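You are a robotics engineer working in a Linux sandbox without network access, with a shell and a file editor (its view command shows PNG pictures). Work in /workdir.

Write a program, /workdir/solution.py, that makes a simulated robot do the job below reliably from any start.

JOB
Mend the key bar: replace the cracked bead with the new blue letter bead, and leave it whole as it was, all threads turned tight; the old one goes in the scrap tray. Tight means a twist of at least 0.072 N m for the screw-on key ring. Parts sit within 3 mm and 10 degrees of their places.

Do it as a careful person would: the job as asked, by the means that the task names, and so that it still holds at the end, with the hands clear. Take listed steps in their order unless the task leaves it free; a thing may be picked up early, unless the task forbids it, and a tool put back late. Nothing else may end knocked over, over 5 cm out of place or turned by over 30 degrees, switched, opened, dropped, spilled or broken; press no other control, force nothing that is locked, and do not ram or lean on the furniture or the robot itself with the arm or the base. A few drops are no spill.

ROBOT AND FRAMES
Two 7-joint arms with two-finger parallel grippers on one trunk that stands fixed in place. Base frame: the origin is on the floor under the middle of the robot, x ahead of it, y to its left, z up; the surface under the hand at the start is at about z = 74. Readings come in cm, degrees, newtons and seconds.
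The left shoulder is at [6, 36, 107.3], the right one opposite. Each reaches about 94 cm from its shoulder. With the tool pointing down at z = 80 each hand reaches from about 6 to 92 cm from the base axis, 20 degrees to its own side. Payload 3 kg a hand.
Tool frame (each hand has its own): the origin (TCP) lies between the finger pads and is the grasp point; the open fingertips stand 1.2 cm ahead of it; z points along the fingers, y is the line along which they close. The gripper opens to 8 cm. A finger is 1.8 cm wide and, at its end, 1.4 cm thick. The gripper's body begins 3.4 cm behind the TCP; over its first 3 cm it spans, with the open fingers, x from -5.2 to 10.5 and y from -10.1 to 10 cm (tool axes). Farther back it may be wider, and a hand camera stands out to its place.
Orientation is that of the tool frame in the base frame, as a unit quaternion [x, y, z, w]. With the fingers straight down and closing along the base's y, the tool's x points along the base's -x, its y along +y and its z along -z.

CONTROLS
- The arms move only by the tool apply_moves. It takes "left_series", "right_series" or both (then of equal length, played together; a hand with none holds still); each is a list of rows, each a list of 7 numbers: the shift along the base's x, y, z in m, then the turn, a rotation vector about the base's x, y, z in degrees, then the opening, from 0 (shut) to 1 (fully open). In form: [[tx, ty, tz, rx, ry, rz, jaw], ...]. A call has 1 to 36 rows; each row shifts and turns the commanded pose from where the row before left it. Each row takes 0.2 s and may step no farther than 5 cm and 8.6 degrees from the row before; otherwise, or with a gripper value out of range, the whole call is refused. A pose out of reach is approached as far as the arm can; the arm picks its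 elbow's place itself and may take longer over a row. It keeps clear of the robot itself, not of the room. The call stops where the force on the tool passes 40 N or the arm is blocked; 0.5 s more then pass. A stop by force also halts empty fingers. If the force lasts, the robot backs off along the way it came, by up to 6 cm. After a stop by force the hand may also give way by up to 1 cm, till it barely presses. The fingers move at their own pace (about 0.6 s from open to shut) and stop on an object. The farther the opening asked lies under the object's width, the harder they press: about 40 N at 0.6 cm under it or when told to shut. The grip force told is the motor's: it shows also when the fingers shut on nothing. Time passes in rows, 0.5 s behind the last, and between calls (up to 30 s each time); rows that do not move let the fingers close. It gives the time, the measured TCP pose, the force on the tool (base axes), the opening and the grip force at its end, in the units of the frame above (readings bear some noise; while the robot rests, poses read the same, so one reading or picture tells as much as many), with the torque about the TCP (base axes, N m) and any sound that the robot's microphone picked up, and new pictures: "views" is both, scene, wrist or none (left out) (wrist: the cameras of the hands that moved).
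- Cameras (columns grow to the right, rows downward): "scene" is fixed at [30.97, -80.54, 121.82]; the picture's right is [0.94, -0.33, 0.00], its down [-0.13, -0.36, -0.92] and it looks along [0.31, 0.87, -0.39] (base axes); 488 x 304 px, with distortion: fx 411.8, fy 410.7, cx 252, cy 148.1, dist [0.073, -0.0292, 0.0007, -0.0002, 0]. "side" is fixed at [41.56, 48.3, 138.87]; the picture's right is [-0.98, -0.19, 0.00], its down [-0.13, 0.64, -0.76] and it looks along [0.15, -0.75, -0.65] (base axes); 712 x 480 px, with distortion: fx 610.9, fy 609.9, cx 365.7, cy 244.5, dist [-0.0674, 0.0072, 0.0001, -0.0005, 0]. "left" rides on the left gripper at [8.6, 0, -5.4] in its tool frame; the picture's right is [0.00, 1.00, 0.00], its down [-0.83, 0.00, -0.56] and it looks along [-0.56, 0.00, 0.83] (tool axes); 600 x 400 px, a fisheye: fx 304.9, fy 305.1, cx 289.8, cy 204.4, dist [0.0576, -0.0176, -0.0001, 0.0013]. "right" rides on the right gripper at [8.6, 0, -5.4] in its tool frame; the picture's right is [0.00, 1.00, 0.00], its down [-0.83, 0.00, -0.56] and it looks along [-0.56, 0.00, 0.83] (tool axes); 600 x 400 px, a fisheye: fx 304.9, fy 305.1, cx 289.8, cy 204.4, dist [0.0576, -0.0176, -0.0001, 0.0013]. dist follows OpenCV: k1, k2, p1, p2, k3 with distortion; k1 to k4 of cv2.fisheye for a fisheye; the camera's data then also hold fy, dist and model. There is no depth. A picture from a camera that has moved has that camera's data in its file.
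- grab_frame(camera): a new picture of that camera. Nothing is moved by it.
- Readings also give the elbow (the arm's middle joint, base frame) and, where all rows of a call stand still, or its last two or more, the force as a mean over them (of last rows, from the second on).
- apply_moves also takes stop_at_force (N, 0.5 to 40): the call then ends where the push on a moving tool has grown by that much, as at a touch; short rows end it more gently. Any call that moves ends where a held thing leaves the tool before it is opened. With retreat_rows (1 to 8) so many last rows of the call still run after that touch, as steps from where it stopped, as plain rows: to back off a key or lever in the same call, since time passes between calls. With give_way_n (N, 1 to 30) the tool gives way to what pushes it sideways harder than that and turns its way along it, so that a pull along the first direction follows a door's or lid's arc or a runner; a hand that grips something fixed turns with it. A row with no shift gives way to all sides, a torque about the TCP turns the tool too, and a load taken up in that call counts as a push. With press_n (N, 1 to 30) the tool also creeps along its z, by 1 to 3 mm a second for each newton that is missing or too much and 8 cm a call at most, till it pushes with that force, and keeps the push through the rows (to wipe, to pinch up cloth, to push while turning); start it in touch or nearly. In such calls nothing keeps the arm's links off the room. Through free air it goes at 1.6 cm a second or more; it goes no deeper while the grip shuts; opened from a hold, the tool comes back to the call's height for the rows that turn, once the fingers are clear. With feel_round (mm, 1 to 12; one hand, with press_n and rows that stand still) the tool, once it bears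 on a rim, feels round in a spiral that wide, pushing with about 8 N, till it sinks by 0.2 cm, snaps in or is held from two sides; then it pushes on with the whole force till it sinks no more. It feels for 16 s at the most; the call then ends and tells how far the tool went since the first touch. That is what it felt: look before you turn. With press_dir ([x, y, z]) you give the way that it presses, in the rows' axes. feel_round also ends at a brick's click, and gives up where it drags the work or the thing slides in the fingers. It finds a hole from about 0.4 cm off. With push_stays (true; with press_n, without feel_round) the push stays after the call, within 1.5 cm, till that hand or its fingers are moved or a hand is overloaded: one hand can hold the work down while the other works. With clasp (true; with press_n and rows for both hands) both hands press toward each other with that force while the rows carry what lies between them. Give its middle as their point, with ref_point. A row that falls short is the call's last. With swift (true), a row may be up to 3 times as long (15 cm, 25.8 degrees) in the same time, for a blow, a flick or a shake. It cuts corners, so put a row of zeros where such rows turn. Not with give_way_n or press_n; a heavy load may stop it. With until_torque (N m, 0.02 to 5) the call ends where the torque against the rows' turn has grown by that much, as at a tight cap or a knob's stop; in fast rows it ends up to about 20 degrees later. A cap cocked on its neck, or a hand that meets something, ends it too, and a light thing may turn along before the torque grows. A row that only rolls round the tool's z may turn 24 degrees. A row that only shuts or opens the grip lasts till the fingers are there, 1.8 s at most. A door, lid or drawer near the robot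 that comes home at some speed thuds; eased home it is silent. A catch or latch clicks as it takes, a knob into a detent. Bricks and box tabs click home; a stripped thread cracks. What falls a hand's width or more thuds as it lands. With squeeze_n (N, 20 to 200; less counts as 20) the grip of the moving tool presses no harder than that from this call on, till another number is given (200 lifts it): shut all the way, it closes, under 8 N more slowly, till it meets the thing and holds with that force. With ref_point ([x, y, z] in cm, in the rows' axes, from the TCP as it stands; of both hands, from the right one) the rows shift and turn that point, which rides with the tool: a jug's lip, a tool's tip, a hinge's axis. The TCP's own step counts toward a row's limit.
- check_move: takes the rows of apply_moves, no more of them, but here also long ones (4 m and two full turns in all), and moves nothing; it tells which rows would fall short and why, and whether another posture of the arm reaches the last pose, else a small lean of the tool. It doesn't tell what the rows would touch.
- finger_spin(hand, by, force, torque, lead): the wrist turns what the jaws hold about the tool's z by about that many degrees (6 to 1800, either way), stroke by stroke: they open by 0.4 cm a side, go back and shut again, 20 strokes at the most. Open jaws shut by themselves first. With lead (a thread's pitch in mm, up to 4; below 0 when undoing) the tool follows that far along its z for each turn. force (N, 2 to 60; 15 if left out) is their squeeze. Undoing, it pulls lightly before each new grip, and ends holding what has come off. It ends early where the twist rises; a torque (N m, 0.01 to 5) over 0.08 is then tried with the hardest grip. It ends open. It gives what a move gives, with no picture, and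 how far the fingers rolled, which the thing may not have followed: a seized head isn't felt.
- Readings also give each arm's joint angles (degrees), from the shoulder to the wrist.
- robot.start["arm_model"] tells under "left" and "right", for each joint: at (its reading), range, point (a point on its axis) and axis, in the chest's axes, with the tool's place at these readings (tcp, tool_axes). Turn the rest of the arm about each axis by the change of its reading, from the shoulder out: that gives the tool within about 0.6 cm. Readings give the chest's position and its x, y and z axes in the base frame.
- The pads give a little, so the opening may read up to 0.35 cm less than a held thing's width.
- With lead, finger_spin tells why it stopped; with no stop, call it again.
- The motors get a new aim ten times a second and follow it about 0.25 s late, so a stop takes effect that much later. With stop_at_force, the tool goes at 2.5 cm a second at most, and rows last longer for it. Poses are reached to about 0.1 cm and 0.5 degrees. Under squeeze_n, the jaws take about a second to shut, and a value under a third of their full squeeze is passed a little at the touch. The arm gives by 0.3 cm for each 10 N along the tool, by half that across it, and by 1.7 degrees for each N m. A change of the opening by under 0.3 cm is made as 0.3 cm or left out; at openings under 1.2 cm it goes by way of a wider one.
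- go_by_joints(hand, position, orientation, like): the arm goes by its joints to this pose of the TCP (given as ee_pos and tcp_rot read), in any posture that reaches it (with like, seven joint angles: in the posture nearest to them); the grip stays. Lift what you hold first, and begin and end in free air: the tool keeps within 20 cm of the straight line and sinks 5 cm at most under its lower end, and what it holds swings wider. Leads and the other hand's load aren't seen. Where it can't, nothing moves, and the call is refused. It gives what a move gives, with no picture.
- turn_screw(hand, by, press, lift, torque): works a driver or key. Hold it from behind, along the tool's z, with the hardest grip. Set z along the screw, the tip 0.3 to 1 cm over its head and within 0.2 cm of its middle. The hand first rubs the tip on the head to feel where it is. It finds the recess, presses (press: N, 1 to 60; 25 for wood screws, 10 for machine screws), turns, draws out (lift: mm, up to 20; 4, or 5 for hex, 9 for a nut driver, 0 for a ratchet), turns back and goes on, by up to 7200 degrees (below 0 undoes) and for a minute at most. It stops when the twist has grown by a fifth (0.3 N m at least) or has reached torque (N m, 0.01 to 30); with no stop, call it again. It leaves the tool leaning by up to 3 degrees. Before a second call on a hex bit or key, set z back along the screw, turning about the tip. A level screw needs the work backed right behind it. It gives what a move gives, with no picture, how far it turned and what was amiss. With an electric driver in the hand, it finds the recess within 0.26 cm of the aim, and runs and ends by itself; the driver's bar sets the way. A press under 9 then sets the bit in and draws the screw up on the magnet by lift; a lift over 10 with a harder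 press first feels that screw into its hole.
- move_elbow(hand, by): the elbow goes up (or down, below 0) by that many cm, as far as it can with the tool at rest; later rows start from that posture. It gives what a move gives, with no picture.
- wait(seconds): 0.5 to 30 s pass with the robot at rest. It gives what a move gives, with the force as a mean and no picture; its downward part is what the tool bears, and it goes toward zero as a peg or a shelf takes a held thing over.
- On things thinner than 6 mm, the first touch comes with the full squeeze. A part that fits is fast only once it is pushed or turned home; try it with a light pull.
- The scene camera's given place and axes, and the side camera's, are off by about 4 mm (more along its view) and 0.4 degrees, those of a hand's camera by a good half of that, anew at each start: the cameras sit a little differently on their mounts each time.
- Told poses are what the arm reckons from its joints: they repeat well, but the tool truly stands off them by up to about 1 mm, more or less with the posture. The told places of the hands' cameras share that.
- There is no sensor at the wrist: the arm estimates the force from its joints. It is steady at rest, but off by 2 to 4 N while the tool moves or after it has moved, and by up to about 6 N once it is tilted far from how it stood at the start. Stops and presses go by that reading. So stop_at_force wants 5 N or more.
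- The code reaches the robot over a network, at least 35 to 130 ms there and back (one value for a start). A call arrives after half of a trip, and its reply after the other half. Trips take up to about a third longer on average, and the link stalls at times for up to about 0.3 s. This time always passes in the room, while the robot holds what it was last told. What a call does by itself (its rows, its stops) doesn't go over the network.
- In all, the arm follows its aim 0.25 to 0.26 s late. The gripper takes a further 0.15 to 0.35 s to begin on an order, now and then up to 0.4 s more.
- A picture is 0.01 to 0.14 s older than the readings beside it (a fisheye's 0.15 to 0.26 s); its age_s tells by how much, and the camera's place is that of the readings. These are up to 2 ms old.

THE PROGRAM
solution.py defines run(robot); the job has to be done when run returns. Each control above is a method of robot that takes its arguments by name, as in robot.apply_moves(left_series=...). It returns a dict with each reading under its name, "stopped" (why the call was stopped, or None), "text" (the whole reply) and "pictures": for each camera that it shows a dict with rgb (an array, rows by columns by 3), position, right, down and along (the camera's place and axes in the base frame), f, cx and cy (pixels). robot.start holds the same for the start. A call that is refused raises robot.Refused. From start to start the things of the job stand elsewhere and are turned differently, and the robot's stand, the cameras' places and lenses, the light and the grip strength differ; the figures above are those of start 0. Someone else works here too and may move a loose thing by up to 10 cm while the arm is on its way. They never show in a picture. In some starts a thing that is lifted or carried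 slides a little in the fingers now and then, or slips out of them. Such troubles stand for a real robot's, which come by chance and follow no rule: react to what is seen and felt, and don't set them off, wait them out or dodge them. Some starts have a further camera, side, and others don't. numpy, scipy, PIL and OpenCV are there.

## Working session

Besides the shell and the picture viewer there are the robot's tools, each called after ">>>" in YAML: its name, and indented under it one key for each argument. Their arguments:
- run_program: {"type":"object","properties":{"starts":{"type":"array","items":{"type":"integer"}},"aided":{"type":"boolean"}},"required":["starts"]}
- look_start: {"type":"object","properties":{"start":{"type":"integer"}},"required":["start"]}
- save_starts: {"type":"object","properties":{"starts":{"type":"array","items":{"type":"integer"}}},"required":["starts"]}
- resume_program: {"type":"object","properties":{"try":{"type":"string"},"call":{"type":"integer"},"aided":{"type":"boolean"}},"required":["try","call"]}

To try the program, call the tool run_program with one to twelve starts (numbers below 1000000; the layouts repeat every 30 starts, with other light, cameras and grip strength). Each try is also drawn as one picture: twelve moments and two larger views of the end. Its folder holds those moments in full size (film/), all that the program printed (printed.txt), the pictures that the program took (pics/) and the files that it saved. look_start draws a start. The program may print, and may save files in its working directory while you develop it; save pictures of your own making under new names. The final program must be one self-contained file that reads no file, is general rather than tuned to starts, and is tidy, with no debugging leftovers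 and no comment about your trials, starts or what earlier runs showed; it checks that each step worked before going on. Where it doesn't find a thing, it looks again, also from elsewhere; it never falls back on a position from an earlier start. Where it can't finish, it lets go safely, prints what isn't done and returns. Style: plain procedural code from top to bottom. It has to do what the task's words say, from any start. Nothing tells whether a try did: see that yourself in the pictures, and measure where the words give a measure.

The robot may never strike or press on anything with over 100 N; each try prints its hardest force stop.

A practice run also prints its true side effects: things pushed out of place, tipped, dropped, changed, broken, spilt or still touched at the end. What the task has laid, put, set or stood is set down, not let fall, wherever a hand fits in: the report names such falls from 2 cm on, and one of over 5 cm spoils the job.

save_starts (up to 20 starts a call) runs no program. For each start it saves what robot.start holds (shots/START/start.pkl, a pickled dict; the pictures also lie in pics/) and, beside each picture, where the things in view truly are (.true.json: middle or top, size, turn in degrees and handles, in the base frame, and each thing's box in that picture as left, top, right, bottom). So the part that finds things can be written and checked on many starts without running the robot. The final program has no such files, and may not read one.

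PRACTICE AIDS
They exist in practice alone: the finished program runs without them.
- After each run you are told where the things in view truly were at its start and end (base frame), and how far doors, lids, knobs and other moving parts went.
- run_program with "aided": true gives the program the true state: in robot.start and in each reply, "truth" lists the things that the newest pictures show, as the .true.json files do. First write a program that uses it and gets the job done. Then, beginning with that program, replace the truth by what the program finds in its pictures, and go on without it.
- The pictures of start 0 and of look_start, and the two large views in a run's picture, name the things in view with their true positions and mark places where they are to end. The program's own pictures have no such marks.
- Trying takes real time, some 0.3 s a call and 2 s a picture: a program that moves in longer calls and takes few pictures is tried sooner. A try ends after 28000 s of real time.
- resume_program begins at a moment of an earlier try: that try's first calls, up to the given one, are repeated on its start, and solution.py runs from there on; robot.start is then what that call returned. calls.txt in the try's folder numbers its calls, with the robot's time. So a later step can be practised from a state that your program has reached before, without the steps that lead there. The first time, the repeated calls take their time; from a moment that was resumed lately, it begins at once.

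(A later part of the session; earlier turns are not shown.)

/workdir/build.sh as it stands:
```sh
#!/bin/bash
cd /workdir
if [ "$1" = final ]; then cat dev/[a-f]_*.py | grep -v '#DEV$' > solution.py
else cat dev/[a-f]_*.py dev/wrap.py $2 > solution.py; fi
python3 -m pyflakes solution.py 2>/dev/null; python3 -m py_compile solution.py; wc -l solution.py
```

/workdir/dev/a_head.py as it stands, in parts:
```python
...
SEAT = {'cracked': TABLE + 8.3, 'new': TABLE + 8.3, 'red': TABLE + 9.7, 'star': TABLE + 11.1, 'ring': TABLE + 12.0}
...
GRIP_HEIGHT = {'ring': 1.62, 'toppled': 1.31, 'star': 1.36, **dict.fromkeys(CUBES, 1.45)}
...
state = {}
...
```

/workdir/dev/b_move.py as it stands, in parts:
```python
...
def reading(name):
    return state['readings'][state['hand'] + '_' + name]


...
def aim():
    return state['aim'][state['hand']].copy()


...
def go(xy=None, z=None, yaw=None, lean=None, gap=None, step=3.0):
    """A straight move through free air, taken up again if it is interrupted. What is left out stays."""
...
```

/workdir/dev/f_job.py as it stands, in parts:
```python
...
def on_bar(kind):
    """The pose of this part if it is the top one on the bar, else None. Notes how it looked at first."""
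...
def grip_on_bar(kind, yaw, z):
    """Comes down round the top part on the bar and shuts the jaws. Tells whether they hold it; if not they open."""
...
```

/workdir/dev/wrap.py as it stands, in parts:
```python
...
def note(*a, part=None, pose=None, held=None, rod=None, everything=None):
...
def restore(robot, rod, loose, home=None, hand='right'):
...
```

>>> run_program:
  starts: [4,6,7,11,12,13,14,16,19,22]
  aided: true

```text
start 4: the program ran to its end; ended at 804 s after 608 calls; force stops 0; side effects: none; picture: runs/041_start4/film.png
truly, at the start (base frame, cm): flower bead middle [78.5, -1.5, 77.6], turned -90.0 degrees; letter bead middle [78.5, -1.5, 78.8], turned -90.0 degrees; letter bead middle [78.5, -1.5, 80.2], turned -90.0 degrees; letter bead middle [78.5, -1.5, 81.6], turned -90.0 degrees; letter bead middle [81.3, -19.4, 75.6], turned 5.0 degrees; letter bead middle [78.5, -1.5, 84.4], turned -90.0 degrees; star bead middle [78.6, -1.5, 85.5], turned -90.0 degrees; screw-on key ring middle [78.5, -1.6, 88.0], turned -90.0 degrees; cracked bead middle [78.5, -1.5, 83.0], turned -90.0 degrees; scrap tray top [76.5, 18.5, 74.4], turned -90.0 degrees; capsule cup middle [65.5, -39.0, 75.3], turned -90.0 degrees; spare bead middle [71.3, -21.8, 75.6], turned -112.0 degrees; capsule cup middle [75.0, -39.0, 75.3], turned -90.0 degrees; capsule cup middle [64.5, -47.5, 75.3], turned -90.0 degrees; felt bead board middle [72.3, -19.7, 74.5], turned -116.0 degrees; capsule cup middle [74.0, -47.5, 75.3], turned -90.0 degrees
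truly, at the end (base frame, cm): flower bead middle [78.5, -1.6, 77.6], turned -90.0 degrees; letter bead middle [78.5, -1.6, 78.8], turned -91.0 degrees; letter bead middle [78.5, -1.6, 80.2], turned -91.0 degrees; letter bead middle [78.5, -1.6, 81.6], turned -91.0 degrees; letter bead middle [78.5, -1.6, 83.0], turned -2.0 degrees; letter bead middle [78.5, -1.6, 84.4], turned -92.0 degrees; star bead middle [78.7, -1.6, 85.5], turned -92.0 degrees; screw-on key ring middle [78.5, -1.5, 88.0], turned -90.0 degrees; cracked bead middle [77.0, 20.1, 75.1], turned 140.0 degrees; scrap tray top [76.5, 18.5, 74.4], turned -90.0 degrees; capsule cup middle [65.5, -39.0, 75.3], turned -90.0 degrees; capsule cup middle [64.5, -47.5, 75.3], turned -90.0 degrees
The key bar is mended.

start 6: the program ran to its end; ended at 706 s after 564 calls; force stops 0; side effects: none; picture: runs/041_start6/film.png
truly, at the start (base frame, cm): bead bar middle [78.5, -6.5, 81.0], turned -90.0 degrees; flower bead middle [78.5, -6.5, 77.6], turned -90.0 degrees; letter bead middle [78.5, -6.5, 78.8], turned -90.0 degrees; letter bead middle [78.5, -6.5, 80.2], turned -90.0 degrees; letter bead middle [78.5, -6.5, 81.6], turned -90.0 degrees; letter bead middle [90.8, -15.8, 74.7], turned -104.0 degrees; letter bead middle [78.5, -6.5, 84.4], turned -90.0 degrees; star bead middle [78.6, -6.5, 85.5], turned -90.0 degrees; screw-on key ring middle [78.5, -6.6, 88.0], turned -90.0 degrees; cracked bead middle [78.5, -6.5, 83.0], turned -90.0 degrees; scrap tray top [85.3, -1.1, 74.4], turned 98.0 degrees; spare bead middle [75.5, -28.8, 75.6], turned -86.0 degrees; capsule cup middle [65.5, -44.0, 75.3], turned -90.0 degrees; felt bead board middle [75.5, -26.5, 74.5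], turned -90.0 degrees; spare bead middle [75.5, -19.6, 75.6], turned -89.0 degrees; capsule cup middle [75.0, -44.0, 75.3], turned -90.0 degrees
truly, at the end (base frame, cm): bead bar middle [78.5, -6.5, 81.0], turned -87.0 degrees; flower bead middle [78.5, -6.5, 77.6], turned -87.0 degrees; letter bead middle [78.5, -6.5, 78.8], turned -87.0 degrees; letter bead middle [78.5, -6.5, 80.2], turned -87.0 degrees; letter bead middle [78.5, -6.5, 81.6], turned -87.0 degrees; letter bead middle [78.5, -6.6, 83.0], turned -177.0 degrees; letter bead middle [78.6, -6.5, 84.4], turned -87.0 degrees; star bead middle [69.8, -2.7, 75.1], turned -157.0 degrees; screw-on key ring middle [70.5, 3.9, 76.0], turned -12.0 degrees; cracked bead middle [84.9, 0.8, 75.1], turned 109.0 degrees; scrap tray top [85.3, -0.9, 74.4], turned 98.0 degrees; capsule cup middle [65.5, -44.0, 75.3], turned -90.0 degrees; capsule cup middle [64.5, -52.5, 75.3], turned -90.0 degrees
Stopped: the star bead is not to be found.
Not done: put the star bead back; screw the key ring on tight; turn the beads in line.

start 7: the program ran to its end; ended at 716 s after 510 calls; force stops 0; side effects: none; picture: runs/041_start7/film.png
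truly, at the start (base frame, cm): bead bar middle [68.5, -21.5, 81.0], turned -90.0 degrees; flower bead middle [68.5, -21.5, 77.6], turned -90.0 degrees; letter bead middle [68.5, -21.5, 78.8], turned -90.0 degrees; letter bead middle [68.5, -21.5, 80.2], turned -90.0 degrees; letter bead middle [68.5, -21.5, 81.6], turned -90.0 degrees; letter bead middle [58.1, -17.5, 74.7], turned 67.0 degrees; letter bead middle [68.5, -21.5, 84.4], turned -90.0 degrees; star bead middle [68.6, -21.5, 85.5], turned -90.0 degrees; screw-on key ring middle [68.5, -21.6, 88.0], turned -90.0 degrees; cracked bead middle [68.5, -21.5, 83.0], turned -90.0 degrees; scrap tray top [66.5, -1.5, 74.4], turned -90.0 degrees; spare bead middle [65.5, -43.8, 75.6], turned -86.0 degrees; spare bead middle [65.5, -34.6, 75.6], turned -89.0 degrees; felt bead board middle [65.5, -41.5, 74.5], turned -90.0 degrees; capsule cup middle [55.5, -59.0, 75.3], turned -90.0 degrees; scrap tray middle [66.5, -1.5, 75.1], turned -90.0 degrees
truly, at the end (base frame, cm): bead bar middle [68.5, -21.5, 81.0], turned -90.0 degrees; flower bead middle [68.5, -21.5, 77.6], turned -89.0 degrees; letter bead middle [68.5, -21.5, 78.8], turned -89.0 degrees; letter bead middle [68.5, -21.5, 80.2], turned -89.0 degrees; letter bead middle [68.5, -21.5, 81.6], turned -88.0 degrees; letter bead middle [68.5, -21.5, 83.0], turned -179.0 degrees; letter bead middle [68.5, -21.5, 84.4], turned -90.0 degrees; star bead middle [68.6, -21.5, 85.5], turned -89.0 degrees; screw-on key ring middle [68.5, -21.5, 88.0], turned -90.0 degrees; cracked bead middle [66.4, -1.5, 75.1], turned -180.0 degrees; scrap tray top [66.5, -1.5, 74.4], turned -90.0 degrees; spare bead middle [65.5, -34.6, 75.6], turned -89.0 degrees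; spare bead middle [65.5, -43.8, 75.6], turned -86.0 degrees; felt bead board middle [65.5, -41.5, 74.5], turned -90.0 degrees; capsule cup middle [55.5, -59.0, 75.3], turned -90.0 degrees
The key bar is mended.

start 11: the program ran to its end; ended at 786 s after 574 calls; force stops 0; side effects: none; picture: runs/041_start11/film.png
truly, at the start (base frame, cm): bead bar middle [73.5, -6.5, 81.0], turned -90.0 degrees; flower bead middle [73.5, -6.5, 77.6], turned -90.0 degrees; letter bead middle [73.5, -6.5, 78.8], turned -90.0 degrees; letter bead middle [73.5, -6.5, 80.2], turned -90.0 degrees; letter bead middle [73.5, -6.5, 81.6], turned -90.0 degrees; letter bead middle [87.1, -0.8, 74.7], turned -139.0 degrees; letter bead middle [73.5, -6.5, 84.4], turned -90.0 degrees; star bead middle [73.6, -6.5, 85.5], turned -90.0 degrees; screw-on key ring middle [73.5, -6.6, 88.0], turned -90.0 degrees; cracked bead middle [73.5, -6.5, 83.0], turned -90.0 degrees; scrap tray top [71.5, 13.5, 74.4], turned -90.0 degrees; spare bead middle [70.5, -19.6, 75.6], turned -89.0 degrees; spare bead middle [70.5, -28.8, 75.6], turned -86.0 degrees; felt bead board middle [70.5, -26.5, 74.5], turned -90.0 degrees; capsule cup middle [60.5, -44.0, 75.3], turned -90.0 degrees; scrap tray middle [71.5, 13.5, 75.1], turned -90.0 degrees
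truly, at the end (base frame, cm): bead bar middle [73.5, -6.5, 81.0], turned -91.0 degrees; flower bead middle [73.4, -6.5, 77.6], turned -89.0 degrees; letter bead middle [73.4, -6.5, 78.8], turned -89.0 degrees; letter bead middle [73.4, -6.5, 80.2], turned -89.0 degrees; letter bead middle [73.4, -6.5, 81.6], turned -89.0 degrees; letter bead middle [73.4, -6.5, 83.0], turned -1.0 degrees; letter bead middle [73.4, -6.6, 84.4], turned -90.0 degrees; star bead middle [73.6, -6.6, 85.5], turned -93.0 degrees; screw-on key ring middle [73.5, -6.6, 88.0], turned -87.0 degrees; cracked bead middle [71.5, 13.4, 75.1], turned -180.0 degrees; scrap tray top [71.5, 13.5, 74.4], turned -90.0 degrees; capsule cup middle [60.5, -44.0, 75.3], turned -90.0 degrees; capsule cup middle [59.5, -52.5, 75.3], turned -90.0 degrees
The key bar is mended.

start 12: the program ran to its end; ended at 635 s after 468 calls; force stops 0; side effects: none; picture: runs/041_start12/film.png
truly, at the start (base frame, cm): flower bead middle [63.5, -16.5, 77.6], turned -90.0 degrees; letter bead middle [63.5, -16.5, 78.8], turned -90.0 degrees; letter bead middle [63.5, -16.5, 80.2], turned -90.0 degrees; letter bead middle [63.5, -16.5, 81.6], turned -90.0 degrees; letter bead middle [71.6, -17.7, 74.7], turned 71.0 degrees; letter bead middle [63.5, -16.5, 84.4], turned -90.0 degrees; star bead middle [63.6, -16.5, 85.5], turned -90.0 degrees; screw-on key ring middle [63.5, -16.6, 88.0], turned -90.0 degrees; cracked bead middle [63.5, -16.5, 83.0], turned -90.0 degrees; scrap tray top [61.5, 3.5, 74.4], turned -90.0 degrees; spare bead middle [60.5, -38.8, 75.6], turned -86.0 degrees; capsule cup middle [50.5, -54.0, 75.3], turned -90.0 degrees; spare bead middle [60.5, -29.6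, 75.6], turned -89.0 degrees; felt bead board middle [60.5, -36.5, 74.5], turned -90.0 degrees; capsule cup middle [60.0, -54.0, 75.3], turned -90.0 degrees; capsule cup middle [49.5, -62.5, 75.3], turned -90.0 degrees
truly, at the end (base frame, cm): flower bead middle [63.5, -16.5, 77.6], turned -90.0 degrees; letter bead middle [63.5, -16.5, 78.8], turned -90.0 degrees; letter bead middle [63.5, -16.5, 80.2], turned -90.0 degrees; letter bead middle [63.5, -16.5, 81.6], turned -90.0 degrees; letter bead middle [63.5, -16.5, 83.0], turned 0.0 degrees; letter bead middle [63.5, -16.5, 84.4], turned -91.0 degrees; star bead middle [63.6, -16.5, 85.5], turned -91.0 degrees; screw-on key ring middle [63.5, -16.5, 88.0], turned -91.0 degrees; cracked bead middle [61.4, 3.6, 75.1], turned 180.0 degrees; scrap tray top [61.5, 3.5, 74.4], turned -90.0 degrees; spare bead middle [60.5, -38.8, 75.6], turned -86.0 degrees; spare bead middle [60.5, -29.6, 75.6], turned -89.0 degrees; felt bead board middle [60.5, -36.5, 74.5], turned -90.0 degrees; capsule cup middle [50.5, -54.0, 75.3], turned -90.0 degrees; capsule cup middle [60.0, -54.0, 75.3], turned -90.0 degrees; capsule cup middle [49.5, -62.5, 75.3], turned -90.0 degrees
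The key bar is mended.

start 13: the program ran to its end; ended at 832 s after 592 calls; force stops 0; side effects: none; picture: runs/041_start13/film.png
truly, at the start (base frame, cm): bead bar middle [73.5, -1.5, 81.0], turned -90.0 degrees; flower bead middle [73.5, -1.5, 77.6], turned -90.0 degrees; letter bead middle [73.5, -1.5, 78.8], turned -90.0 degrees; letter bead middle [73.5, -1.5, 80.2], turned -90.0 degrees; letter bead middle [73.5, -1.5, 81.6], turned -90.0 degrees; letter bead middle [64.6, -8.2, 74.7], turned 110.0 degrees; letter bead middle [73.5, -1.5, 84.4], turned -90.0 degrees; star bead middle [73.6, -1.5, 85.5], turned -90.0 degrees; screw-on key ring middle [73.5, -1.6, 88.0], turned -90.0 degrees; cracked bead middle [73.5, -1.5, 83.0], turned -90.0 degrees; scrap tray top [71.5, 18.5, 74.4], turned -90.0 degrees; scrap tray middle [71.5, 18.5, 75.1], turned -90.0 degrees; spare bead middle [70.5, -14.6, 75.6], turned -89.0 degrees; spare bead middle [70.5, -23.8, 75.6], turned -86.0 degrees; felt bead board middle [70.5, -21.5, 74.5], turned -90.0 degrees; capsule cup middle [60.5, -39.0, 75.3], turned -90.0 degrees
truly, at the end (base frame, cm): bead bar middle [73.5, -1.5, 81.0], turned -90.0 degrees; flower bead middle [73.5, -1.5, 77.6], turned -86.0 degrees; letter bead middle [73.5, -1.5, 78.8], turned -86.0 degrees; letter bead middle [73.5, -1.5, 80.2], turned -86.0 degrees; letter bead middle [73.5, -1.5, 81.6], turned -86.0 degrees; letter bead middle [73.5, -1.5, 83.0], turned 179.0 degrees; letter bead middle [73.5, -1.5, 84.4], turned -90.0 degrees; star bead middle [73.7, -1.5, 85.5], turned -88.0 degrees; screw-on key ring middle [73.5, -1.5, 88.0], turned -91.0 degrees; cracked bead middle [71.6, 18.7, 75.1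], turned -150.0 degrees; scrap tray top [71.5, 18.5, 74.4], turned -90.0 degrees; capsule cup middle [60.5, -39.0, 75.3], turned -90.0 degrees; capsule cup middle [59.5, -47.5, 75.3], turned -90.0 degrees; capsule cup middle [70.0, -39.0, 75.3], turned -90.0 degrees
The key bar is mended.

start 14: the program ran to its end; ended at 718 s after 500 calls; force stops 0; side effects: none; picture: runs/041_start14/film.png
truly, at the start (base frame, cm): bead bar middle [73.5, -1.5, 81.0], turned -90.0 degrees; flower bead middle [73.5, -1.5, 77.6], turned -90.0 degrees; letter bead middle [73.5, -1.5, 78.8], turned -90.0 degrees; letter bead middle [73.5, -1.5, 80.2], turned -90.0 degrees; letter bead middle [73.5, -1.5, 81.6], turned -90.0 degrees; letter bead middle [83.3, 3.5, 74.7], turned -137.0 degrees; letter bead middle [73.5, -1.5, 84.4], turned -90.0 degrees; star bead middle [73.6, -1.5, 85.5], turned -90.0 degrees; screw-on key ring middle [73.5, -1.6, 88.0], turned -90.0 degrees; cracked bead middle [73.5, -1.5, 83.0], turned -90.0 degrees; scrap tray top [71.5, 18.5, 74.4], turned -90.0 degrees; spare bead middle [70.5, -14.6, 75.6], turned -89.0 degrees; spare bead middle [70.5, -23.8, 75.6], turned -86.0 degrees; felt bead board middle [70.5, -21.5, 74.5], turned -90.0 degrees; capsule cup middle [60.5, -39.0, 75.3], turned -90.0 degrees; scrap tray middle [71.5, 18.5, 75.1], turned -90.0 degrees
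truly, at the end (base frame, cm): bead bar middle [73.5, -1.5, 81.0], turned -90.0 degrees; flower bead middle [73.5, -1.5, 77.6], turned -90.0 degrees; letter bead middle [73.5, -1.5, 78.8], turned -90.0 degrees; letter bead middle [73.5, -1.5, 80.2], turned -90.0 degrees; letter bead middle [73.5, -1.5, 81.6], turned -90.0 degrees; letter bead middle [73.6, -1.5, 83.0], turned 0.0 degrees; letter bead middle [73.6, -1.5, 84.4], turned -90.0 degrees; star bead middle [73.7, -1.5, 85.5], turned -87.0 degrees; screw-on key ring middle [73.5, -1.6, 88.0], turned -91.0 degrees; cracked bead middle [71.4, 18.6, 75.1], turned -150.0 degrees; scrap tray top [71.5, 18.5, 74.4], turned -90.0 degrees; capsule cup middle [60.5, -39.0, 75.3], turned -90.0 degrees; capsule cup middle [59.5, -47.5, 75.3], turned -90.0 degrees; capsule cup middle [70.0, -39.0, 75.3], turned -90.0 degrees
The key bar is mended.

start 16: the program ran to its end; ended at 831 s after 620 calls; force stops 0; side effects: none; picture: runs/041_start16/film.png
truly, at the start (base frame, cm): bead bar middle [68.5, -6.5, 81.0], turned -90.0 degrees; flower bead middle [68.5, -6.5, 77.6], turned -90.0 degrees; letter bead middle [68.5, -6.5, 78.8], turned -90.0 degrees; letter bead middle [68.5, -6.5, 80.2], turned -90.0 degrees; letter bead middle [68.5, -6.5, 81.6], turned -90.0 degrees; letter bead middle [73.7, -4.0, 74.7], turned 67.0 degrees; letter bead middle [68.5, -6.5, 84.4], turned -90.0 degrees; star bead middle [68.6, -6.5, 85.5], turned -90.0 degrees; screw-on key ring middle [68.5, -6.6, 88.0], turned -90.0 degrees; cracked bead middle [68.5, -6.5, 83.0], turned -90.0 degrees; scrap tray top [66.5, 13.5, 74.4], turned -90.0 degrees; spare bead middle [65.5, -28.8, 75.6], turned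 -86.0 degrees; scrap tray middle [66.5, 13.5, 75.1], turned -90.0 degrees; spare bead middle [65.5, -19.6, 75.6], turned -89.0 degrees; felt bead board middle [65.5, -26.5, 74.5], turned -90.0 degrees; capsule cup middle [55.5, -44.0, 75.3], turned -90.0 degrees
truly, at the end (base frame, cm): bead bar middle [68.5, -6.5, 81.0], turned -90.0 degrees; flower bead middle [68.4, -6.5, 77.6], turned -89.0 degrees; letter bead middle [68.4, -6.5, 78.8], turned -89.0 degrees; letter bead middle [68.5, -6.5, 80.2], turned -89.0 degrees; letter bead middle [68.5, -6.5, 81.6], turned -90.0 degrees; letter bead middle [68.5, -6.5, 83.0], turned 180.0 degrees; letter bead middle [68.5, -6.5, 84.4], turned -90.0 degrees; star bead middle [68.6, -6.5, 85.5], turned -89.0 degrees; screw-on key ring middle [68.5, -6.6, 88.0], turned -85.0 degrees; cracked bead middle [66.6, 13.5, 75.1], turned 180.0 degrees; scrap tray top [66.5, 13.5, 74.4], turned -90.0 degrees; capsule cup middle [55.5, -44.0, 75.3], turned -90.0 degrees; capsule cup middle [54.5, -52.5, 75.3], turned -90.0 degrees; spare bead middle [65.5, -28.8, 75.6], turned -86.0 degrees; capsule cup middle [65.0, -44.0, 75.3], turned -90.0 degrees; felt bead board middle [65.5, -26.5, 74.5], turned -90.0 degrees
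The key bar is mended.

start 19: the program ran to its end; ended at 694 s after 514 calls; force stops 0; side effects: none; picture: runs/041_start19/film.png
truly, at the start (base frame, cm): bead bar middle [63.5, -6.5, 81.0], turned -90.0 degrees; flower bead middle [63.5, -6.5, 77.6], turned -90.0 degrees; letter bead middle [63.5, -6.5, 78.8], turned -90.0 degrees; letter bead middle [63.5, -6.5, 80.2], turned -90.0 degrees; letter bead middle [63.5, -6.5, 81.6], turned -90.0 degrees; letter bead middle [50.4, -34.0, 75.6], turned 150.0 degrees; letter bead middle [63.5, -6.5, 84.4], turned -90.0 degrees; star bead middle [63.6, -6.5, 85.5], turned -90.0 degrees; screw-on key ring middle [63.5, -6.6, 88.0], turned -90.0 degrees; cracked bead middle [63.5, -6.5, 83.0], turned -90.0 degrees; scrap tray top [61.5, 13.5, 74.4], turned -90.0 degrees; spare bead middle [51.3, -30.3, 75.6], turned -90.0 degrees; spare bead middle [51.9, -21.1, 75.6], turned -93.0 degrees; felt bead board middle [51.4, -28.0, 74.5], turned -94.0 degrees; capsule cup middle [50.5, -44.0, 75.3], turned -90.0 degrees; capsule cup middle [60.0, -44.0, 75.3], turned -90.0 degrees
truly, at the end (base frame, cm): bead bar middle [63.5, -6.5, 81.0], turned -90.0 degrees; flower bead middle [63.5, -6.6, 77.6], turned -89.0 degrees; letter bead middle [63.5, -6.6, 78.8], turned -89.0 degrees; letter bead middle [63.5, -6.6, 80.2], turned -89.0 degrees; letter bead middle [63.5, -6.6, 81.6], turned -89.0 degrees; letter bead middle [63.6, -6.5, 83.0], turned -179.0 degrees; letter bead middle [63.6, -6.5, 84.4], turned -89.0 degrees; star bead middle [63.7, -6.5, 85.5], turned -89.0 degrees; screw-on key ring middle [63.5, -6.6, 88.0], turned -88.0 degrees; cracked bead middle [61.2, 13.4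, 75.1], turned -180.0 degrees; scrap tray top [61.5, 13.5, 74.4], turned -90.0 degrees; spare bead middle [51.3, -30.3, 75.6], turned -90.0 degrees; capsule cup middle [50.5, -44.0, 75.3], turned -90.0 degrees; felt bead board middle [51.4, -28.0, 74.5], turned -94.0 degrees; spare bead middle [51.9, -21.1, 75.6], turned -93.0 degrees; capsule cup middle [49.5, -52.5, 75.3], turned -90.0 degrees
The key bar is mended.

start 22: the program ran to its end; ended at 672 s after 504 calls; force stops 0; side effects: none; picture: runs/041_start22/film.png
truly, at the start (base frame, cm): flower bead middle [63.5, -6.5, 77.6], turned -90.0 degrees; letter bead middle [63.5, -6.5, 78.8], turned -90.0 degrees; letter bead middle [63.5, -6.5, 80.2], turned -90.0 degrees; letter bead middle [63.5, -6.5, 81.6], turned -90.0 degrees; letter bead middle [55.7, -3.4, 74.7], turned -120.0 degrees; letter bead middle [63.5, -6.5, 84.4], turned -90.0 degrees; star bead middle [63.6, -6.5, 85.5], turned -90.0 degrees; screw-on key ring middle [63.5, -6.6, 88.0], turned -90.0 degrees; cracked bead middle [63.5, -6.5, 83.0], turned -90.0 degrees; scrap tray top [61.5, 13.5, 74.4], turned -90.0 degrees; spare bead middle [60.5, -19.6, 75.6], turned -89.0 degrees; spare bead middle [60.5, -28.8, 75.6], turned -86.0 degrees; felt bead board middle [60.5, -26.5, 74.5], turned -90.0 degrees; scrap tray middle [61.5, 13.5, 75.1], turned -90.0 degrees; capsule cup middle [50.5, -44.0, 75.3], turned -90.0 degrees; capsule cup middle [60.0, -44.0, 75.3], turned -90.0 degrees
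truly, at the end (base frame, cm): flower bead middle [63.5, -6.6, 77.6], turned -89.0 degrees; letter bead middle [63.5, -6.6, 78.8], turned -88.0 degrees; letter bead middle [63.5, -6.6, 80.2], turned -88.0 degrees; letter bead middle [63.5, -6.6, 81.6], turned -88.0 degrees; letter bead middle [63.5, -6.5, 83.0], turned 1.0 degrees; letter bead middle [63.5, -6.6, 84.4], turned -90.0 degrees; star bead middle [63.6, -6.6, 85.5], turned -88.0 degrees; screw-on key ring middle [63.5, -6.6, 88.0], turned -58.0 degrees; cracked bead middle [61.3, 13.6, 75.1], turned 180.0 degrees; scrap tray top [61.5, 13.5, 74.4], turned -90.0 degrees; capsule cup middle [50.5, -44.0, 75.3], turned -90.0 degrees; capsule cup middle [49.5, -52.5, 75.3], turned -90.0 degrees; spare bead middle [60.5, -28.8, 75.6], turned -86.0 degrees; capsule cup middle [60.0, -44.0, 75.3], turned -90.0 degrees; felt bead board middle [60.5, -26.5, 74.5], turned -90.0 degrees; capsule cup middle [59.0, -52.5, 75.3], turned -90.0 degrees
The key bar is mended.
```

```bash
cd /workdir; N=22 python3 dig.py 041
```

```text
041_start4  off2160 spin12@116 spin13@103 pr85/1.39 END f-90 l-91 l-91 l-91 l-2 l-92 s-92 s-90 804s | The key bar is mended.
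     [233s#186] STOP the held thing left the tool; the comma ['heard: thud, thud'] [74.66, 4.37, 89.64] [-0.3, -2.7, 1.4]
     [234s#188] LOST cracked [74.65 4.39 89.64] HELD [ 2.35 15.71 -15.24] yaw140.0 tilt90
     [252s#203] SHORT arm can: row 7 (row 7: the arm is stretched; short by 1.8 cm and 0.0 degrees) [65.93, 12.14, 109.97] [ 66. -12. 110. 0. 0.]
     [311s#252] nochoice 0 2.5 18
     [406s#343] STOP the held thing left the tool; the comm ['heard: thud'] [71.59, -4.85, 86.26] [-0.3, 0.4, 0.9]
     [408s#345] LOST red [71.6 -4.83 86.23] HELD [ 7. 3.23 -3.93] yaw3.0 tilt0
     [413s#352] nochoice 0 2.5 18
041_start6  off2160 END b-87 f-87 l-87 l-87 l-87 l-177 l-87 706s | Stopped: the star bead is not to be found. Not done: put the star bead back; screw the key ring on tight; turn the beads in line.
     [180s#141] STOP the held thing left the tool; the comma ['heard: thud'] [67.54, -1.56, 82.48] [0.9, 0.1, 1.4]
     [181s#143] LOST star [67.57 -1.59 82.5 ] HELD [ 2.23 -1.11 -9. ] yaw-157.0 tilt90
     [181s#144] setting star 7.14 [0.8, 0.7, 1.9] HELD [ 2.23 -1.11 -9. ] yaw-157.0 tilt90
     [197s#158] fit star [ 69.73 -2.73 74.45 119.2 ] 4.2 ERR [-0.07 -0.03 0.95 24.2 ] tilt90
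     [254s#203] nochoice 0 30 15435
     [327s#260] STOP the held thing left the tool; the comman ['heard: thud'] [66.0, 20.04, 110.02] [2.7, -1.0, -0.3]
     [331s#266] LOST cracked [ 49.97 26.01 109.88] HELD [ 16.53 -9.51 -35.88] yaw180.0 tilt0
     [374s#300] STOP the held thing left the tool; the comman ['heard: thud'] [66.0, 21.88, 109.95] [1.4, -1.2, -1.4]
     [378s#306] LOST cracked [ 50.01 26.01 110.01] HELD [ 15.49 -17.11 -36.01] yaw-67.0 tilt90
     [384s#311] fit cracked [66.27 8.2 73.09 -4.14] 3.4 ERR [ 0.77 -0.7 -0.91 -27.14] tilt90
     [422s#346] choice 0 5.0 [ 84.34 1.24 76.01 -50. -30. ] 2.1 0.6
     [471s#379] choice 2 2.7 [ 90.14 -15.81 75.74 178.34 29. ] 3.0 [0. 0. 1.18] 0.0
     [600s#483] fit star [ 69.67 -2.77 74.67 129.24] 4.7 ERR [-0.13 -0.07 1.17 34.24] tilt90
     [617s#497] fit star [ 69.67 -2.73 74.67 130.25] 4.4 ERR [-0.13 -0.03 1.17 35.25] tilt90
     [623s#504] fit star [ 69.61 -2.73 74.8 104.87] 4.8 ERR [-0.19 -0.03 1.3 9.87] tilt90
     [632s#510] fit star [ 69.63 -2.78 74.76 130.93] 4.7 ERR [-0.17 -0.08 1.26 35.93] tilt90
     [650s#524] fit star [ 69.65 -2.75 74.69 130.66] 4.6 ERR [-0.15 -0.05 1.19 35.66] tilt90
     [670s#538] fit star [ 69.61 -2.72 74.8 161.41] 4.8 ERR [-0.19 -0.02 1.3 -5.59] tilt90
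     [692s#552] fit star [ 69.62 -2.81 74.79 131.36] 4.9 ERR [ -0.18 -0.11 1.29 -35.64] tilt90
041_start7  off2160 spin12@125 spin13@103 pr87/1.39 END b-90 f-89 l-89 l-89 l-88 l-179 l-90 s-89 s-90 716s | The key bar is mended.
041_start11  off2160 spin12@118 spin13@104 pr86/1.4 ps80/2.27 pr100/1.4 END b-91 f-89 l-89 l-89 l-89 l-1 l-90 s-93 s-87 786s | The key bar is mended.
     [269s#217] nochoice 0 12 4158
     [292s#234] choice 0 5.2 [ 86.54 -0.37 75.75 -216.27 41. ] 3.0 [0. 0. 1.39] 0.0
041_start12  off2160 spin12@122 spin13@102 pr85/1.38 END f-90 l-90 l-90 l-90 l0 l-91 s-91 s-91 635s | The key bar is mended.
     [398s#346] SLID aim ring 0 0 [ 0.04 0.04 -1.8 ] yaw-64.0 tilt0 STAR-
041_start13  off2160 spin12@118 spin13@103 pr85/1.38 END b-90 f-86 l-86 l-86 l-86 l179 l-90 s-88 s-91 832s | The key bar is mended.
     [400s#332] LOST ring [70.47 2.84 87.49] HELD [ -3.07 -2.14 -14.29] yaw-26.0 tilt99
     [425s#352] fit toppled [ 67.86 1.54 74.37 404.24] 3.5 ERR [ 0.46 0.84 1.17 70.24] tilt99
     [434s#358] nochoice 0 7 4
     [457s#369] gripped ring 0.39 38.0 0.02 HELD [ 1. 0.75 -1.67] yaw34.0 tilt104
     [484s#389] nochoice 0 7 4
     [503s#403] gripped ring 0.39 38.2 0.15 HELD [ 1.48 -0.42 -1.56] yaw-37.0 tilt89
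     [529s#424] choice 0 3.0 [ 64.35 8.59 75.58 181.39 48. ] 4.2 [-0.6 0. 0.86] -38 0.0
     [544s#432] gripped ring 0.36 37.8 -0.0 HELD [ 1.03 -0.04 -1.78] yaw-3.0 tilt85
041_start14  off2160 spin12@118 spin13@101 pr86/1.38 END b-90 f-90 l-90 l-90 l-90 l0 l-90 s-87 s-91 718s | The key bar is mended.
     [259s#200] nochoice 0 12 4158
     [282s#217] choice 0 3.2 [ 83.04 3.57 75.69 -14.74 -20. ] 3.0 [0. 0. 1.05] 0.0
     [295s#223] gripped new 1.83 29.6 -0.01 HELD [ 0.25 -0.1 -1.68] yaw-136.0 tilt0
041_start16  off2160 spin12@126 spin13@108 pr86/1.38 ps100/2.26 pr80/1.38 END b-90 f-89 l-89 l-89 l-90 l180t180 l-90 s-89 s-85 831s | The key bar is mended.
     [278s#226] nochoice 0 7 10
     [323s#258] nochoice 0 7 10
     [412s#335] SLID aim new 0 0  [ 0.01 0.07 -1.45] yaw-178.0 tilt180 BA
041_start19  off2160 spin12@118 spin13@108 pr86/1.38 END b-90 f-89 l-89 l-89 l-89 l-179 l-89 s-89 s-88 694s | The key bar is mended.
     [328s#273] gripped red 0.0 28.1 -0.02 HELD [-0.8 -7.48 -1.43] yaw-88.0 tilt0
     [328s#274] LOST red [ 65.6 -19.52 75.43] HELD [-0.8 -7.48 -1.43] yaw-88.0 tilt0
041_start22  off2160 spin12@149 spin13@135 pr86/1.36 END f-89 l-88 l-88 l-88 l1 l-90 s-88 s-58 672s | The key bar is mended.
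```

```bash
cd /workdir; for s in 22 12; do awk '/aim ring/{f=1} f' runs/041_start$s/log.txt | sed 's/  */ /g' | grep -v "side" | awk 'NR<8 || /twist/' | cut -c1-330; echo; done
```

```text
432 #382 aim ring 0 0 [63.41 -6.7 89.27] HELD [-0.01 0.1 -1.67] yaw-63.0 tilt0 STAR-87.0 RED-87.0 BAR z75.2 yaw-87.0 tilt0
436 #383 STOP stopped in row 17 (right hand): the force on the tool changed by as mu [63.41, -6.72, 88.01] [-0.6, -1.2, 0.3]
438 #385 entry -0.35 [-1.5, -1.3, 5.9] HELD [-0.07 0.17 -1.57] yaw-63.0 tilt0 STAR-87.0 RED-90.0 BAR z75.2 yaw-90.0 tilt0
444 #388 turned -0.38 [-2.9, -1.6, 3.1] HELD [ 0.1 -0.07 -1.64] yaw117.0 tilt2 STAR-90.0 RED-93.0 BAR z75.2 yaw-93.0 tilt2
446 #393 lift test 0.5 0.6 1.4 HELD [ 0.07 -0.06 -1.69] yaw117.0 tilt2 STAR-90.0 RED-93.0 BAR z75.7 yaw-93.0 tilt2
460 #400 spin [63.53 -6.51 87.7 -0.11 -0.11] None ['chest axes: [[1.0, 0.0, 0.0], [0.0, 1.0, 0.0], [0.0, 0.0, 1.0]]', 'fingers rolled: 115.0', 'strokes: 2'] HELD [-0.03 0.01 -1.4 ] yaw4.0 tilt0 STAR-90.0 RED-93.0 BAR z75.2 yaw-93.0 tilt0
474 #406 spin [63.55 -6.58 87.67 -0.11 0. ] None ['chest axes: [[1.0, 0.0, 0.0], [0.0, 1.0, 0.0], [0.0, 0.0, 1.0]]', 'fingers rolled: 180.0', 'strokes: 2'] HELD [-0.15 0.08 -1.37] yaw-175.0 tilt0 STAR-91.0 RED-93.0 BAR z75.2 yaw-93.0 tilt0
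617 #466 spin [ 63.51 -6.62 87.79 148.68 -0.33] the twist at the wrist rose to the torque asked for ['fingers rolled: 48.0', 'strokes: 2', 'stopped: the twist at the wrist rose to the torque asked for'] HELD [-0.01 0.02 -1.79] yaw-47.0 tilt0 STAR-92.0 RED-93.0 BAR z75.2 yaw-94.0 tilt0
630 #469 spin [ 63.52 -6.61 87.8 135.23 -0.53] the twist at the wrist rose to the torque asked for ['fingers rolled: 2.0', 'strokes: 2', 'stopped: the twist at the wrist rose to the torque asked for'] HELD [-0.02 0.01 -1.8 ] yaw-60.0 tilt0 STAR-90.0 RED-92.0 BAR z75.2 yaw-92.0 tilt0

398 #346 aim ring 0 0 [ 63.56 -16.54 89.3 ] HELD [ 0.04 0.04 -1.8 ] yaw-64.0 tilt0 STAR-87.0 RED-87.0 BAR z75.2 yaw-87.0 tilt0
402 #347 STOP stopped in row 17 (right hand): the force on the tool changed by as mu [63.6, -16.54, 88.13] [1.8, 0.1, 0.6]
404 #348 STOP stopped in row 6 (right hand): the force on the tool changed by as muc [63.58, -16.54, 88.13] [1.5, 1.2, 0.8]
404 #349 entry -0.19 [1.5, 1.2, 0.8] HELD [ 0.02 0.04 -1.73] yaw-64.0 tilt0 STAR-87.0 RED-87.0 BAR z75.2 yaw-87.0 tilt0
410 #352 turned -0.23 [1.2, 1.2, 3.9] HELD [-0.02 0.08 -1.79] yaw116.0 tilt0 STAR-89.0 RED-90.0 BAR z75.2 yaw-89.0 tilt0
413 #357 lift test 0.55 0.6 1.4 HELD [-0.03 0.1 -1.77] yaw116.0 tilt0 STAR-89.0 RED-90.0 BAR z75.7 yaw-89.0 tilt0
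427 #364 spin [ 63.62 -16.52 87.76 -0.34 -0. ] None ['chest axes: [[1.0, 0.0, 0.0], [0.0, 1.0, 0.0], [0.0, 0.0, 1.0]]', 'fingers rolled: 116.0', 'strokes: 2'] HELD [-0.02 0.02 -1.46] yaw-1.0 tilt0 STAR-94.0 RED-94.0 BAR z75.2 yaw-93.0 tilt0
582 #430 spin [ 63.56 -16.61 87.72 122. -0.31] the twist at the wrist rose to the torque asked for ['fingers rolled: 95.0', 'strokes: 3', 'stopped: the twist at the wrist rose to the torque asked for'] HELD [-0.06 0.11 -1.72] yaw-87.0 tilt0 STAR-91.0 RED-91.0 BAR z75.2 yaw-90.0 tilt0
596 #433 spin [ 63.57 -16.64 87.7 102.34 -0.16] the twist at the wrist rose to the torque asked for ['fingers rolled: 12.0', 'strokes: 2', 'stopped: the twist at the wrist rose to the torque asked for'] HELD [-0.07 0.04 -1.7 ] yaw-92.0 tilt0 STAR-92.0 RED-92.0 BAR z75.2 yaw-91.0 tilt0
```

```bash
cd /workdir; cat > dev/t16.py <<'E'
import re,glob
for d in sorted(glob.glob('/workdir/runs/0[1234]*_start*/log.txt')):
    T=open(d).read()
    if 'aim ring' not in T or 'twist' not in T: continue
    L=[re.sub(' +',' ',l).replace('[ ','[') for l in T[T.rindex('aim ring'):].split('\n')]
    def H(l):
        m=re.search(r'HELD \[(.*?)\] yaw(-?\d+).0 tilt(\d+)',l); return [float(x) for x in m[1].split()],int(m[2]),int(m[3])
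    try:
        e=[l for l in L if ' entry ' in l][0]; t=[l for l in L if ' turned ' in l][0]; S=[l for l in L if ' spin ' in l]
        tw=[i for i,l in enumerate(S) if 'twist' in l]
        z=lambda l: round(86.7+1.62+float(l.split()[3])+H(l)[0][2],2)
        print(d.split('/')[-2][:12].ljust(12),'entry',z(e),H(e)[1:],'turned',z(t),H(t)[1:],'lifts',sum('lift test' in l for l in L),'first',H(S[0])[1],'stops',[(i+1,H(S[i])[1]) for i in tw], 'bar',re.search(r'BAR z\S+ yaw(\S+)',e)[1] if 'BAR' in e else '')
    except Exception as x: pass
E
python3 dev/t16.py
```

```text
011_start0   entry 86.4 (-4, 1) turned 86.3 (176, 1) lifts 1 first -5 stops [(12, -25), (13, -32)] bar -90.0
011_start5   entry 86.4 (1, 0) turned 86.3 (-179, 0) lifts 1 first 2 stops [(12, -24), (13, -28)] bar -88.0
012_start17  entry 86.4 (-62, 0) turned 86.3 (118, 1) lifts 1 first 1 stops [(12, -91), (13, -95)] bar -87.0
012_start19  entry 86.4 (-63, 0) turned 86.3 (117, 1) lifts 1 first 0 stops [(12, -81), (13, -86)] bar -90.0
012_start9   entry 86.4 (-62, 0) turned 86.3 (118, 0) lifts 1 first -2 stops [(12, -83), (13, -94)] bar -88.0
015_start11  entry 86.4 (-61, 0) turned 86.3 (120, 0) lifts 1 first 4 stops [(12, -86), (13, -89)] bar -88.0
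015_start13  entry 86.4 (-62, 0) turned 86.3 (118, 1) lifts 1 first 2 stops [(12, -90), (13, -93)] bar -89.0
015_start14  entry 86.4 (-63, 0) turned 86.3 (117, 1) lifts 1 first 0 stops [(12, -85), (13, -89)] bar -90.0
015_start18  entry 86.4 (-62, 1) turned 86.3 (120, 1) lifts 1 first 8 stops [(12, -82), (13, -85)] bar -89.0
015_start3   entry 86.4 (-62, 0) turned 86.3 (118, 0) lifts 1 first 2 stops [(12, -80), (13, -87)] bar -90.0
015_start4   entry 86.4 (116, 0) turned 86.3 (-64, 0) lifts 1 first -178 stops [(12, 100), (13, 92)] bar -90.0
015_start7   entry 86.4 (-63, 0) turned 86.3 (118, 1) lifts 1 first 3 stops [(12, -85), (13, -90)] bar -87.0
017_start11  entry 86.4 (-62, 0) turned 86.4 (118, 0) lifts 1 first 5 stops [(12, -85), (13, -89)] bar -89.0
023_start1   entry 86.4 (-62, 0) turned 86.3 (118, 1) lifts 1 first 0 stops [(12, -78), (13, -85)] bar -90.0
023_start10  entry 86.4 (-63, 0) turned 86.3 (117, 1) lifts 1 first 0 stops [(12, -80), (13, -87)] bar -89.0
023_start2   entry 86.4 (-63, 0) turned 86.3 (117, 1) lifts 1 first 1 stops [(12, -80), (13, -89)] bar -88.0
023_start8   entry 86.4 (-64, 0) turned 86.3 (115, 1) lifts 1 first -2 stops [(12, -90), (13, -93)] bar -88.0
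037_start34  entry 86.4 (-63, 0) turned 86.3 (116, 1) lifts 1 first 2 stops [(12, -83), (13, -91)] bar -89.0
037_start41  entry 86.4 (-65, 0) turned 86.3 (115, 1) lifts 1 first 0 stops [(12, -86), (13, -93)] bar -87.0
037_start42  entry 86.4 (-63, 0) turned 86.3 (117, 0) lifts 1 first -1 stops [(12, -84), (13, -91)] bar -88.0
037_start46  entry 86.4 (-63, 0) turned 86.3 (117, 1) lifts 1 first 0 stops [(12, -84), (13, -92)] bar -87.0
037_start47  entry 86.4 (-62, 0) turned 86.3 (118, 0) lifts 1 first 0 stops [(12, -84), (13, -86)] bar -87.0
037_start51  entry 86.4 (-62, 1) turned 86.3 (118, 1) lifts 1 first 0 stops [(12, -82), (13, -86)] bar -87.0
037_start57  entry 86.4 (-63, 0) turned 86.3 (117, 0) lifts 1 first 2 stops [(12, -93), (13, -96)] bar -87.0
041_start11  entry 86.4 (-61, 0) turned 86.3 (120, 1) lifts 1 first 4 stops [(12, -83), (13, -88)] bar -90.0
041_start12  entry 86.4 (-64, 0) turned 86.3 (116, 0) lifts 1 first -1 stops [(12, -87), (13, -92)] bar -87.0
041_start13  entry 86.4 (-65, 0) turned 86.3 (115, 1) lifts 1 first -2 stops [(12, -90), (13, -92)] bar -89.0
041_start14  entry 86.4 (-62, 0) turned 86.3 (118, 1) lifts 1 first 1 stops [(12, -88), (13, -93)] bar -87.0
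041_start16  entry 86.4 (-63, 0) turned 86.3 (117, 0) lifts 1 first 3 stops [(12, -80), (13, -85)] bar -90.0
041_start19  entry 86.4 (-62, 0) turned 86.3 (117, 1) lifts 1 first 2 stops [(12, -82), (13, -90)] bar -88.0
041_start22  entry 86.4 (-63, 0) turned 86.3 (117, 2) lifts 1 first 4 stops [(12, -47), (13, -60)] bar -90.0
041_start4   entry 86.4 (-62, 0) turned 86.3 (118, 1) lifts 1 first 4 stops [(12, -82), (13, -91)] bar -89.0
041_start7   entry 86.4 (-63, 0) turned 86.3 (117, 1) lifts 1 first 3 stops [(12, -87), (13, -94)] bar -89.0
```

```bash
cd /workdir; cat > dev/x_tq.py <<'E'
def DEVRUN(robot):
    restore(robot, (63.52,-6.61), {})
    ring = on_bar('ring'); note('ring', ring)
    grip_on_bar('ring', ring[3], SEAT['ring'] + GRIP_HEIGHT['ring'] + .1)
    for d in [0] + [-6] * 16:
        go(yaw=aim()[3] + d)
        r = robot.wait(seconds=0.6); state['readings'].update(r)
        note('tq', round(aim()[3]), reading('wrist_torque'), [l for l in r['text'].split('\n') if 'heard' in l], held='ring')
    go(gap=3.7)
E
./build.sh dev dev/x_tq.py
```

```text
1429 solution.py
```

>>> resume_program:
  try: "041_start22"
  call: 469
  aided: true

```text
start 22: the program ran to its end; ended at 700 s after 82 calls; force stops 0; side effects: none; picture: runs/042_start22/film.png
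truly, at the start (base frame, cm): flower bead middle [63.5, -6.5, 77.6], turned -90.0 degrees; letter bead middle [63.5, -6.5, 78.8], turned -90.0 degrees; letter bead middle [63.5, -6.5, 80.2], turned -90.0 degrees; letter bead middle [63.5, -6.5, 81.6], turned -90.0 degrees; letter bead middle [55.7, -3.4, 74.7], turned -120.0 degrees; letter bead middle [63.5, -6.5, 84.4], turned -90.0 degrees; star bead middle [63.6, -6.5, 85.5], turned -90.0 degrees; screw-on key ring middle [63.5, -6.6, 88.0], turned -90.0 degrees; cracked bead middle [63.5, -6.5, 83.0], turned -90.0 degrees; scrap tray top [61.5, 13.5, 74.4], turned -90.0 degrees; spare bead middle [60.5, -19.6, 75.6], turned -89.0 degrees; spare bead middle [60.5, -28.8, 75.6], turned -86.0 degrees; felt bead board middle [60.5, -26.5, 74.5], turned -90.0 degrees; scrap tray middle [61.5, 13.5, 75.1], turned -90.0 degrees; capsule cup middle [50.5, -44.0, 75.3], turned -90.0 degrees; capsule cup middle [60.0, -44.0, 75.3], turned -90.0 degrees
truly, at the end (base frame, cm): flower bead middle [63.4, -6.6, 77.6], turned -92.0 degrees; letter bead middle [63.4, -6.6, 78.8], turned -92.0 degrees; letter bead middle [63.4, -6.6, 80.2], turned -92.0 degrees; letter bead middle [63.4, -6.5, 81.6], turned -92.0 degrees; letter bead middle [63.4, -6.5, 83.0], turned -3.0 degrees; letter bead middle [63.4, -6.6, 84.4], turned -94.0 degrees; star bead middle [63.5, -6.6, 85.5], turned -92.0 degrees; screw-on key ring middle [63.5, -6.6, 88.0], turned -122.0 degrees; cracked bead middle [61.3, 13.6, 75.1], turned 180.0 degrees; scrap tray top [61.5, 13.5, 74.4], turned -90.0 degrees; spare bead middle [60.5, -19.6, 75.6], turned -89.0 degrees; scrap tray middle [61.5, 13.5, 75.1], turned -90.0 degrees; felt bead board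 middle [60.5, -26.5, 74.5], turned -90.0 degrees; spare bead middle [60.5, -28.8, 75.6], turned -86.0 degrees; leaflet middle [88.0, -15.7, 87.3], turned -102.0 degrees; capsule cup middle [60.0, -44.0, 75.3], turned -90.0 degrees
```

```bash
cd /workdir; grep "tq\|STOP\|ring \[" runs/042_start22/log.txt | sed 's/  */ /g; s/HELD \[[^]]*\]//' | cut -c1-130
```

```text
654 #18 fit ring [ 63.54 -6.52 85.88 119.34] 1.0 ERR [ 0.04 0.08 -0.12 -0.66] tilt0
654 #18 ring [ 63.54 -6.52 85.88 119.34]
666 #31 tq 119 [0.03, 0.15, 0.17] []  yaw-60.0 tilt1 STAR-90.0 RED-92.0 BAR z75.2 yaw-92.0 tilt1
668 #34 tq 113 [-0.02, 0.07, 0.29] []  yaw-66.0 tilt1 STAR-93.0 RED-94.0 BAR z75.2 yaw-95.0 tilt1
670 #37 tq 107 [0.01, -0.02, 0.34] []  yaw-72.0 tilt1 STAR-93.0 RED-94.0 BAR z75.2 yaw-95.0 tilt1
672 #40 tq 101 [0.08, -0.08, 0.21] []  yaw-77.0 tilt0 STAR-93.0 RED-95.0 BAR z75.2 yaw-95.0 tilt0
674 #43 tq 95 [0.06, -0.01, 0.18] []  yaw-81.0 tilt1 STAR-93.0 RED-95.0 BAR z75.2 yaw-95.0 tilt0
677 #46 tq 89 [0.18, -0.06, 0.09] []  yaw-80.0 tilt1 STAR-92.0 RED-94.0 BAR z75.2 yaw-94.0 tilt1
679 #49 tq 83 [-0.02, -0.04, 0.14] []  yaw-81.0 tilt0 STAR-93.0 RED-95.0 BAR z75.2 yaw-95.0 tilt0
681 #52 tq 77 [0.02, -0.02, 0.22] []  yaw-86.0 tilt0 STAR-94.0 RED-95.0 BAR z75.2 yaw-95.0 tilt0
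683 #55 tq 71 [0.1, -0.11, 0.24] []  yaw-91.0 tilt0 STAR-94.0 RED-96.0 BAR z75.2 yaw-96.0 tilt0
685 #58 tq 65 [-0.07, 0.0, 0.24] []  yaw-96.0 tilt0 STAR-94.0 RED-96.0 BAR z75.2 yaw-96.0 tilt0
687 #61 tq 59 [-0.07, -0.06, 0.38] []  yaw-101.0 tilt0 STAR-94.0 RED-96.0 BAR z75.2 yaw-96.0 tilt0
689 #64 tq 53 [0.1, -0.11, 0.3] []  yaw-106.0 tilt0 STAR-95.0 RED-96.0 BAR z75.2 yaw-96.0 tilt0
691 #67 tq 47 [0.18, 0.01, 0.29] []  yaw-110.0 tilt0 STAR-95.0 RED-97.0 BAR z75.2 yaw-96.0 tilt0
693 #70 tq 41 [0.2, 0.07, 0.41] []  yaw-114.0 tilt0 STAR-95.0 RED-97.0 BAR z75.2 yaw-97.0 tilt0
695 #73 tq 35 [0.24, 0.0, 0.34] []  yaw-116.0 tilt0 STAR-95.0 RED-97.0 BAR z75.2 yaw-97.0 tilt0
697 #76 tq 29 [0.17, 0.08, 0.33] []  yaw-121.0 tilt0 STAR-95.0 RED-97.0 BAR z75.2 yaw-97.0 tilt0
699 #79 tq 23 [0.18, -0.24, 0.35] []  yaw-126.0 tilt0 STAR-96.0 RED-98.0 BAR z75.2 yaw-97.0 tilt0
```

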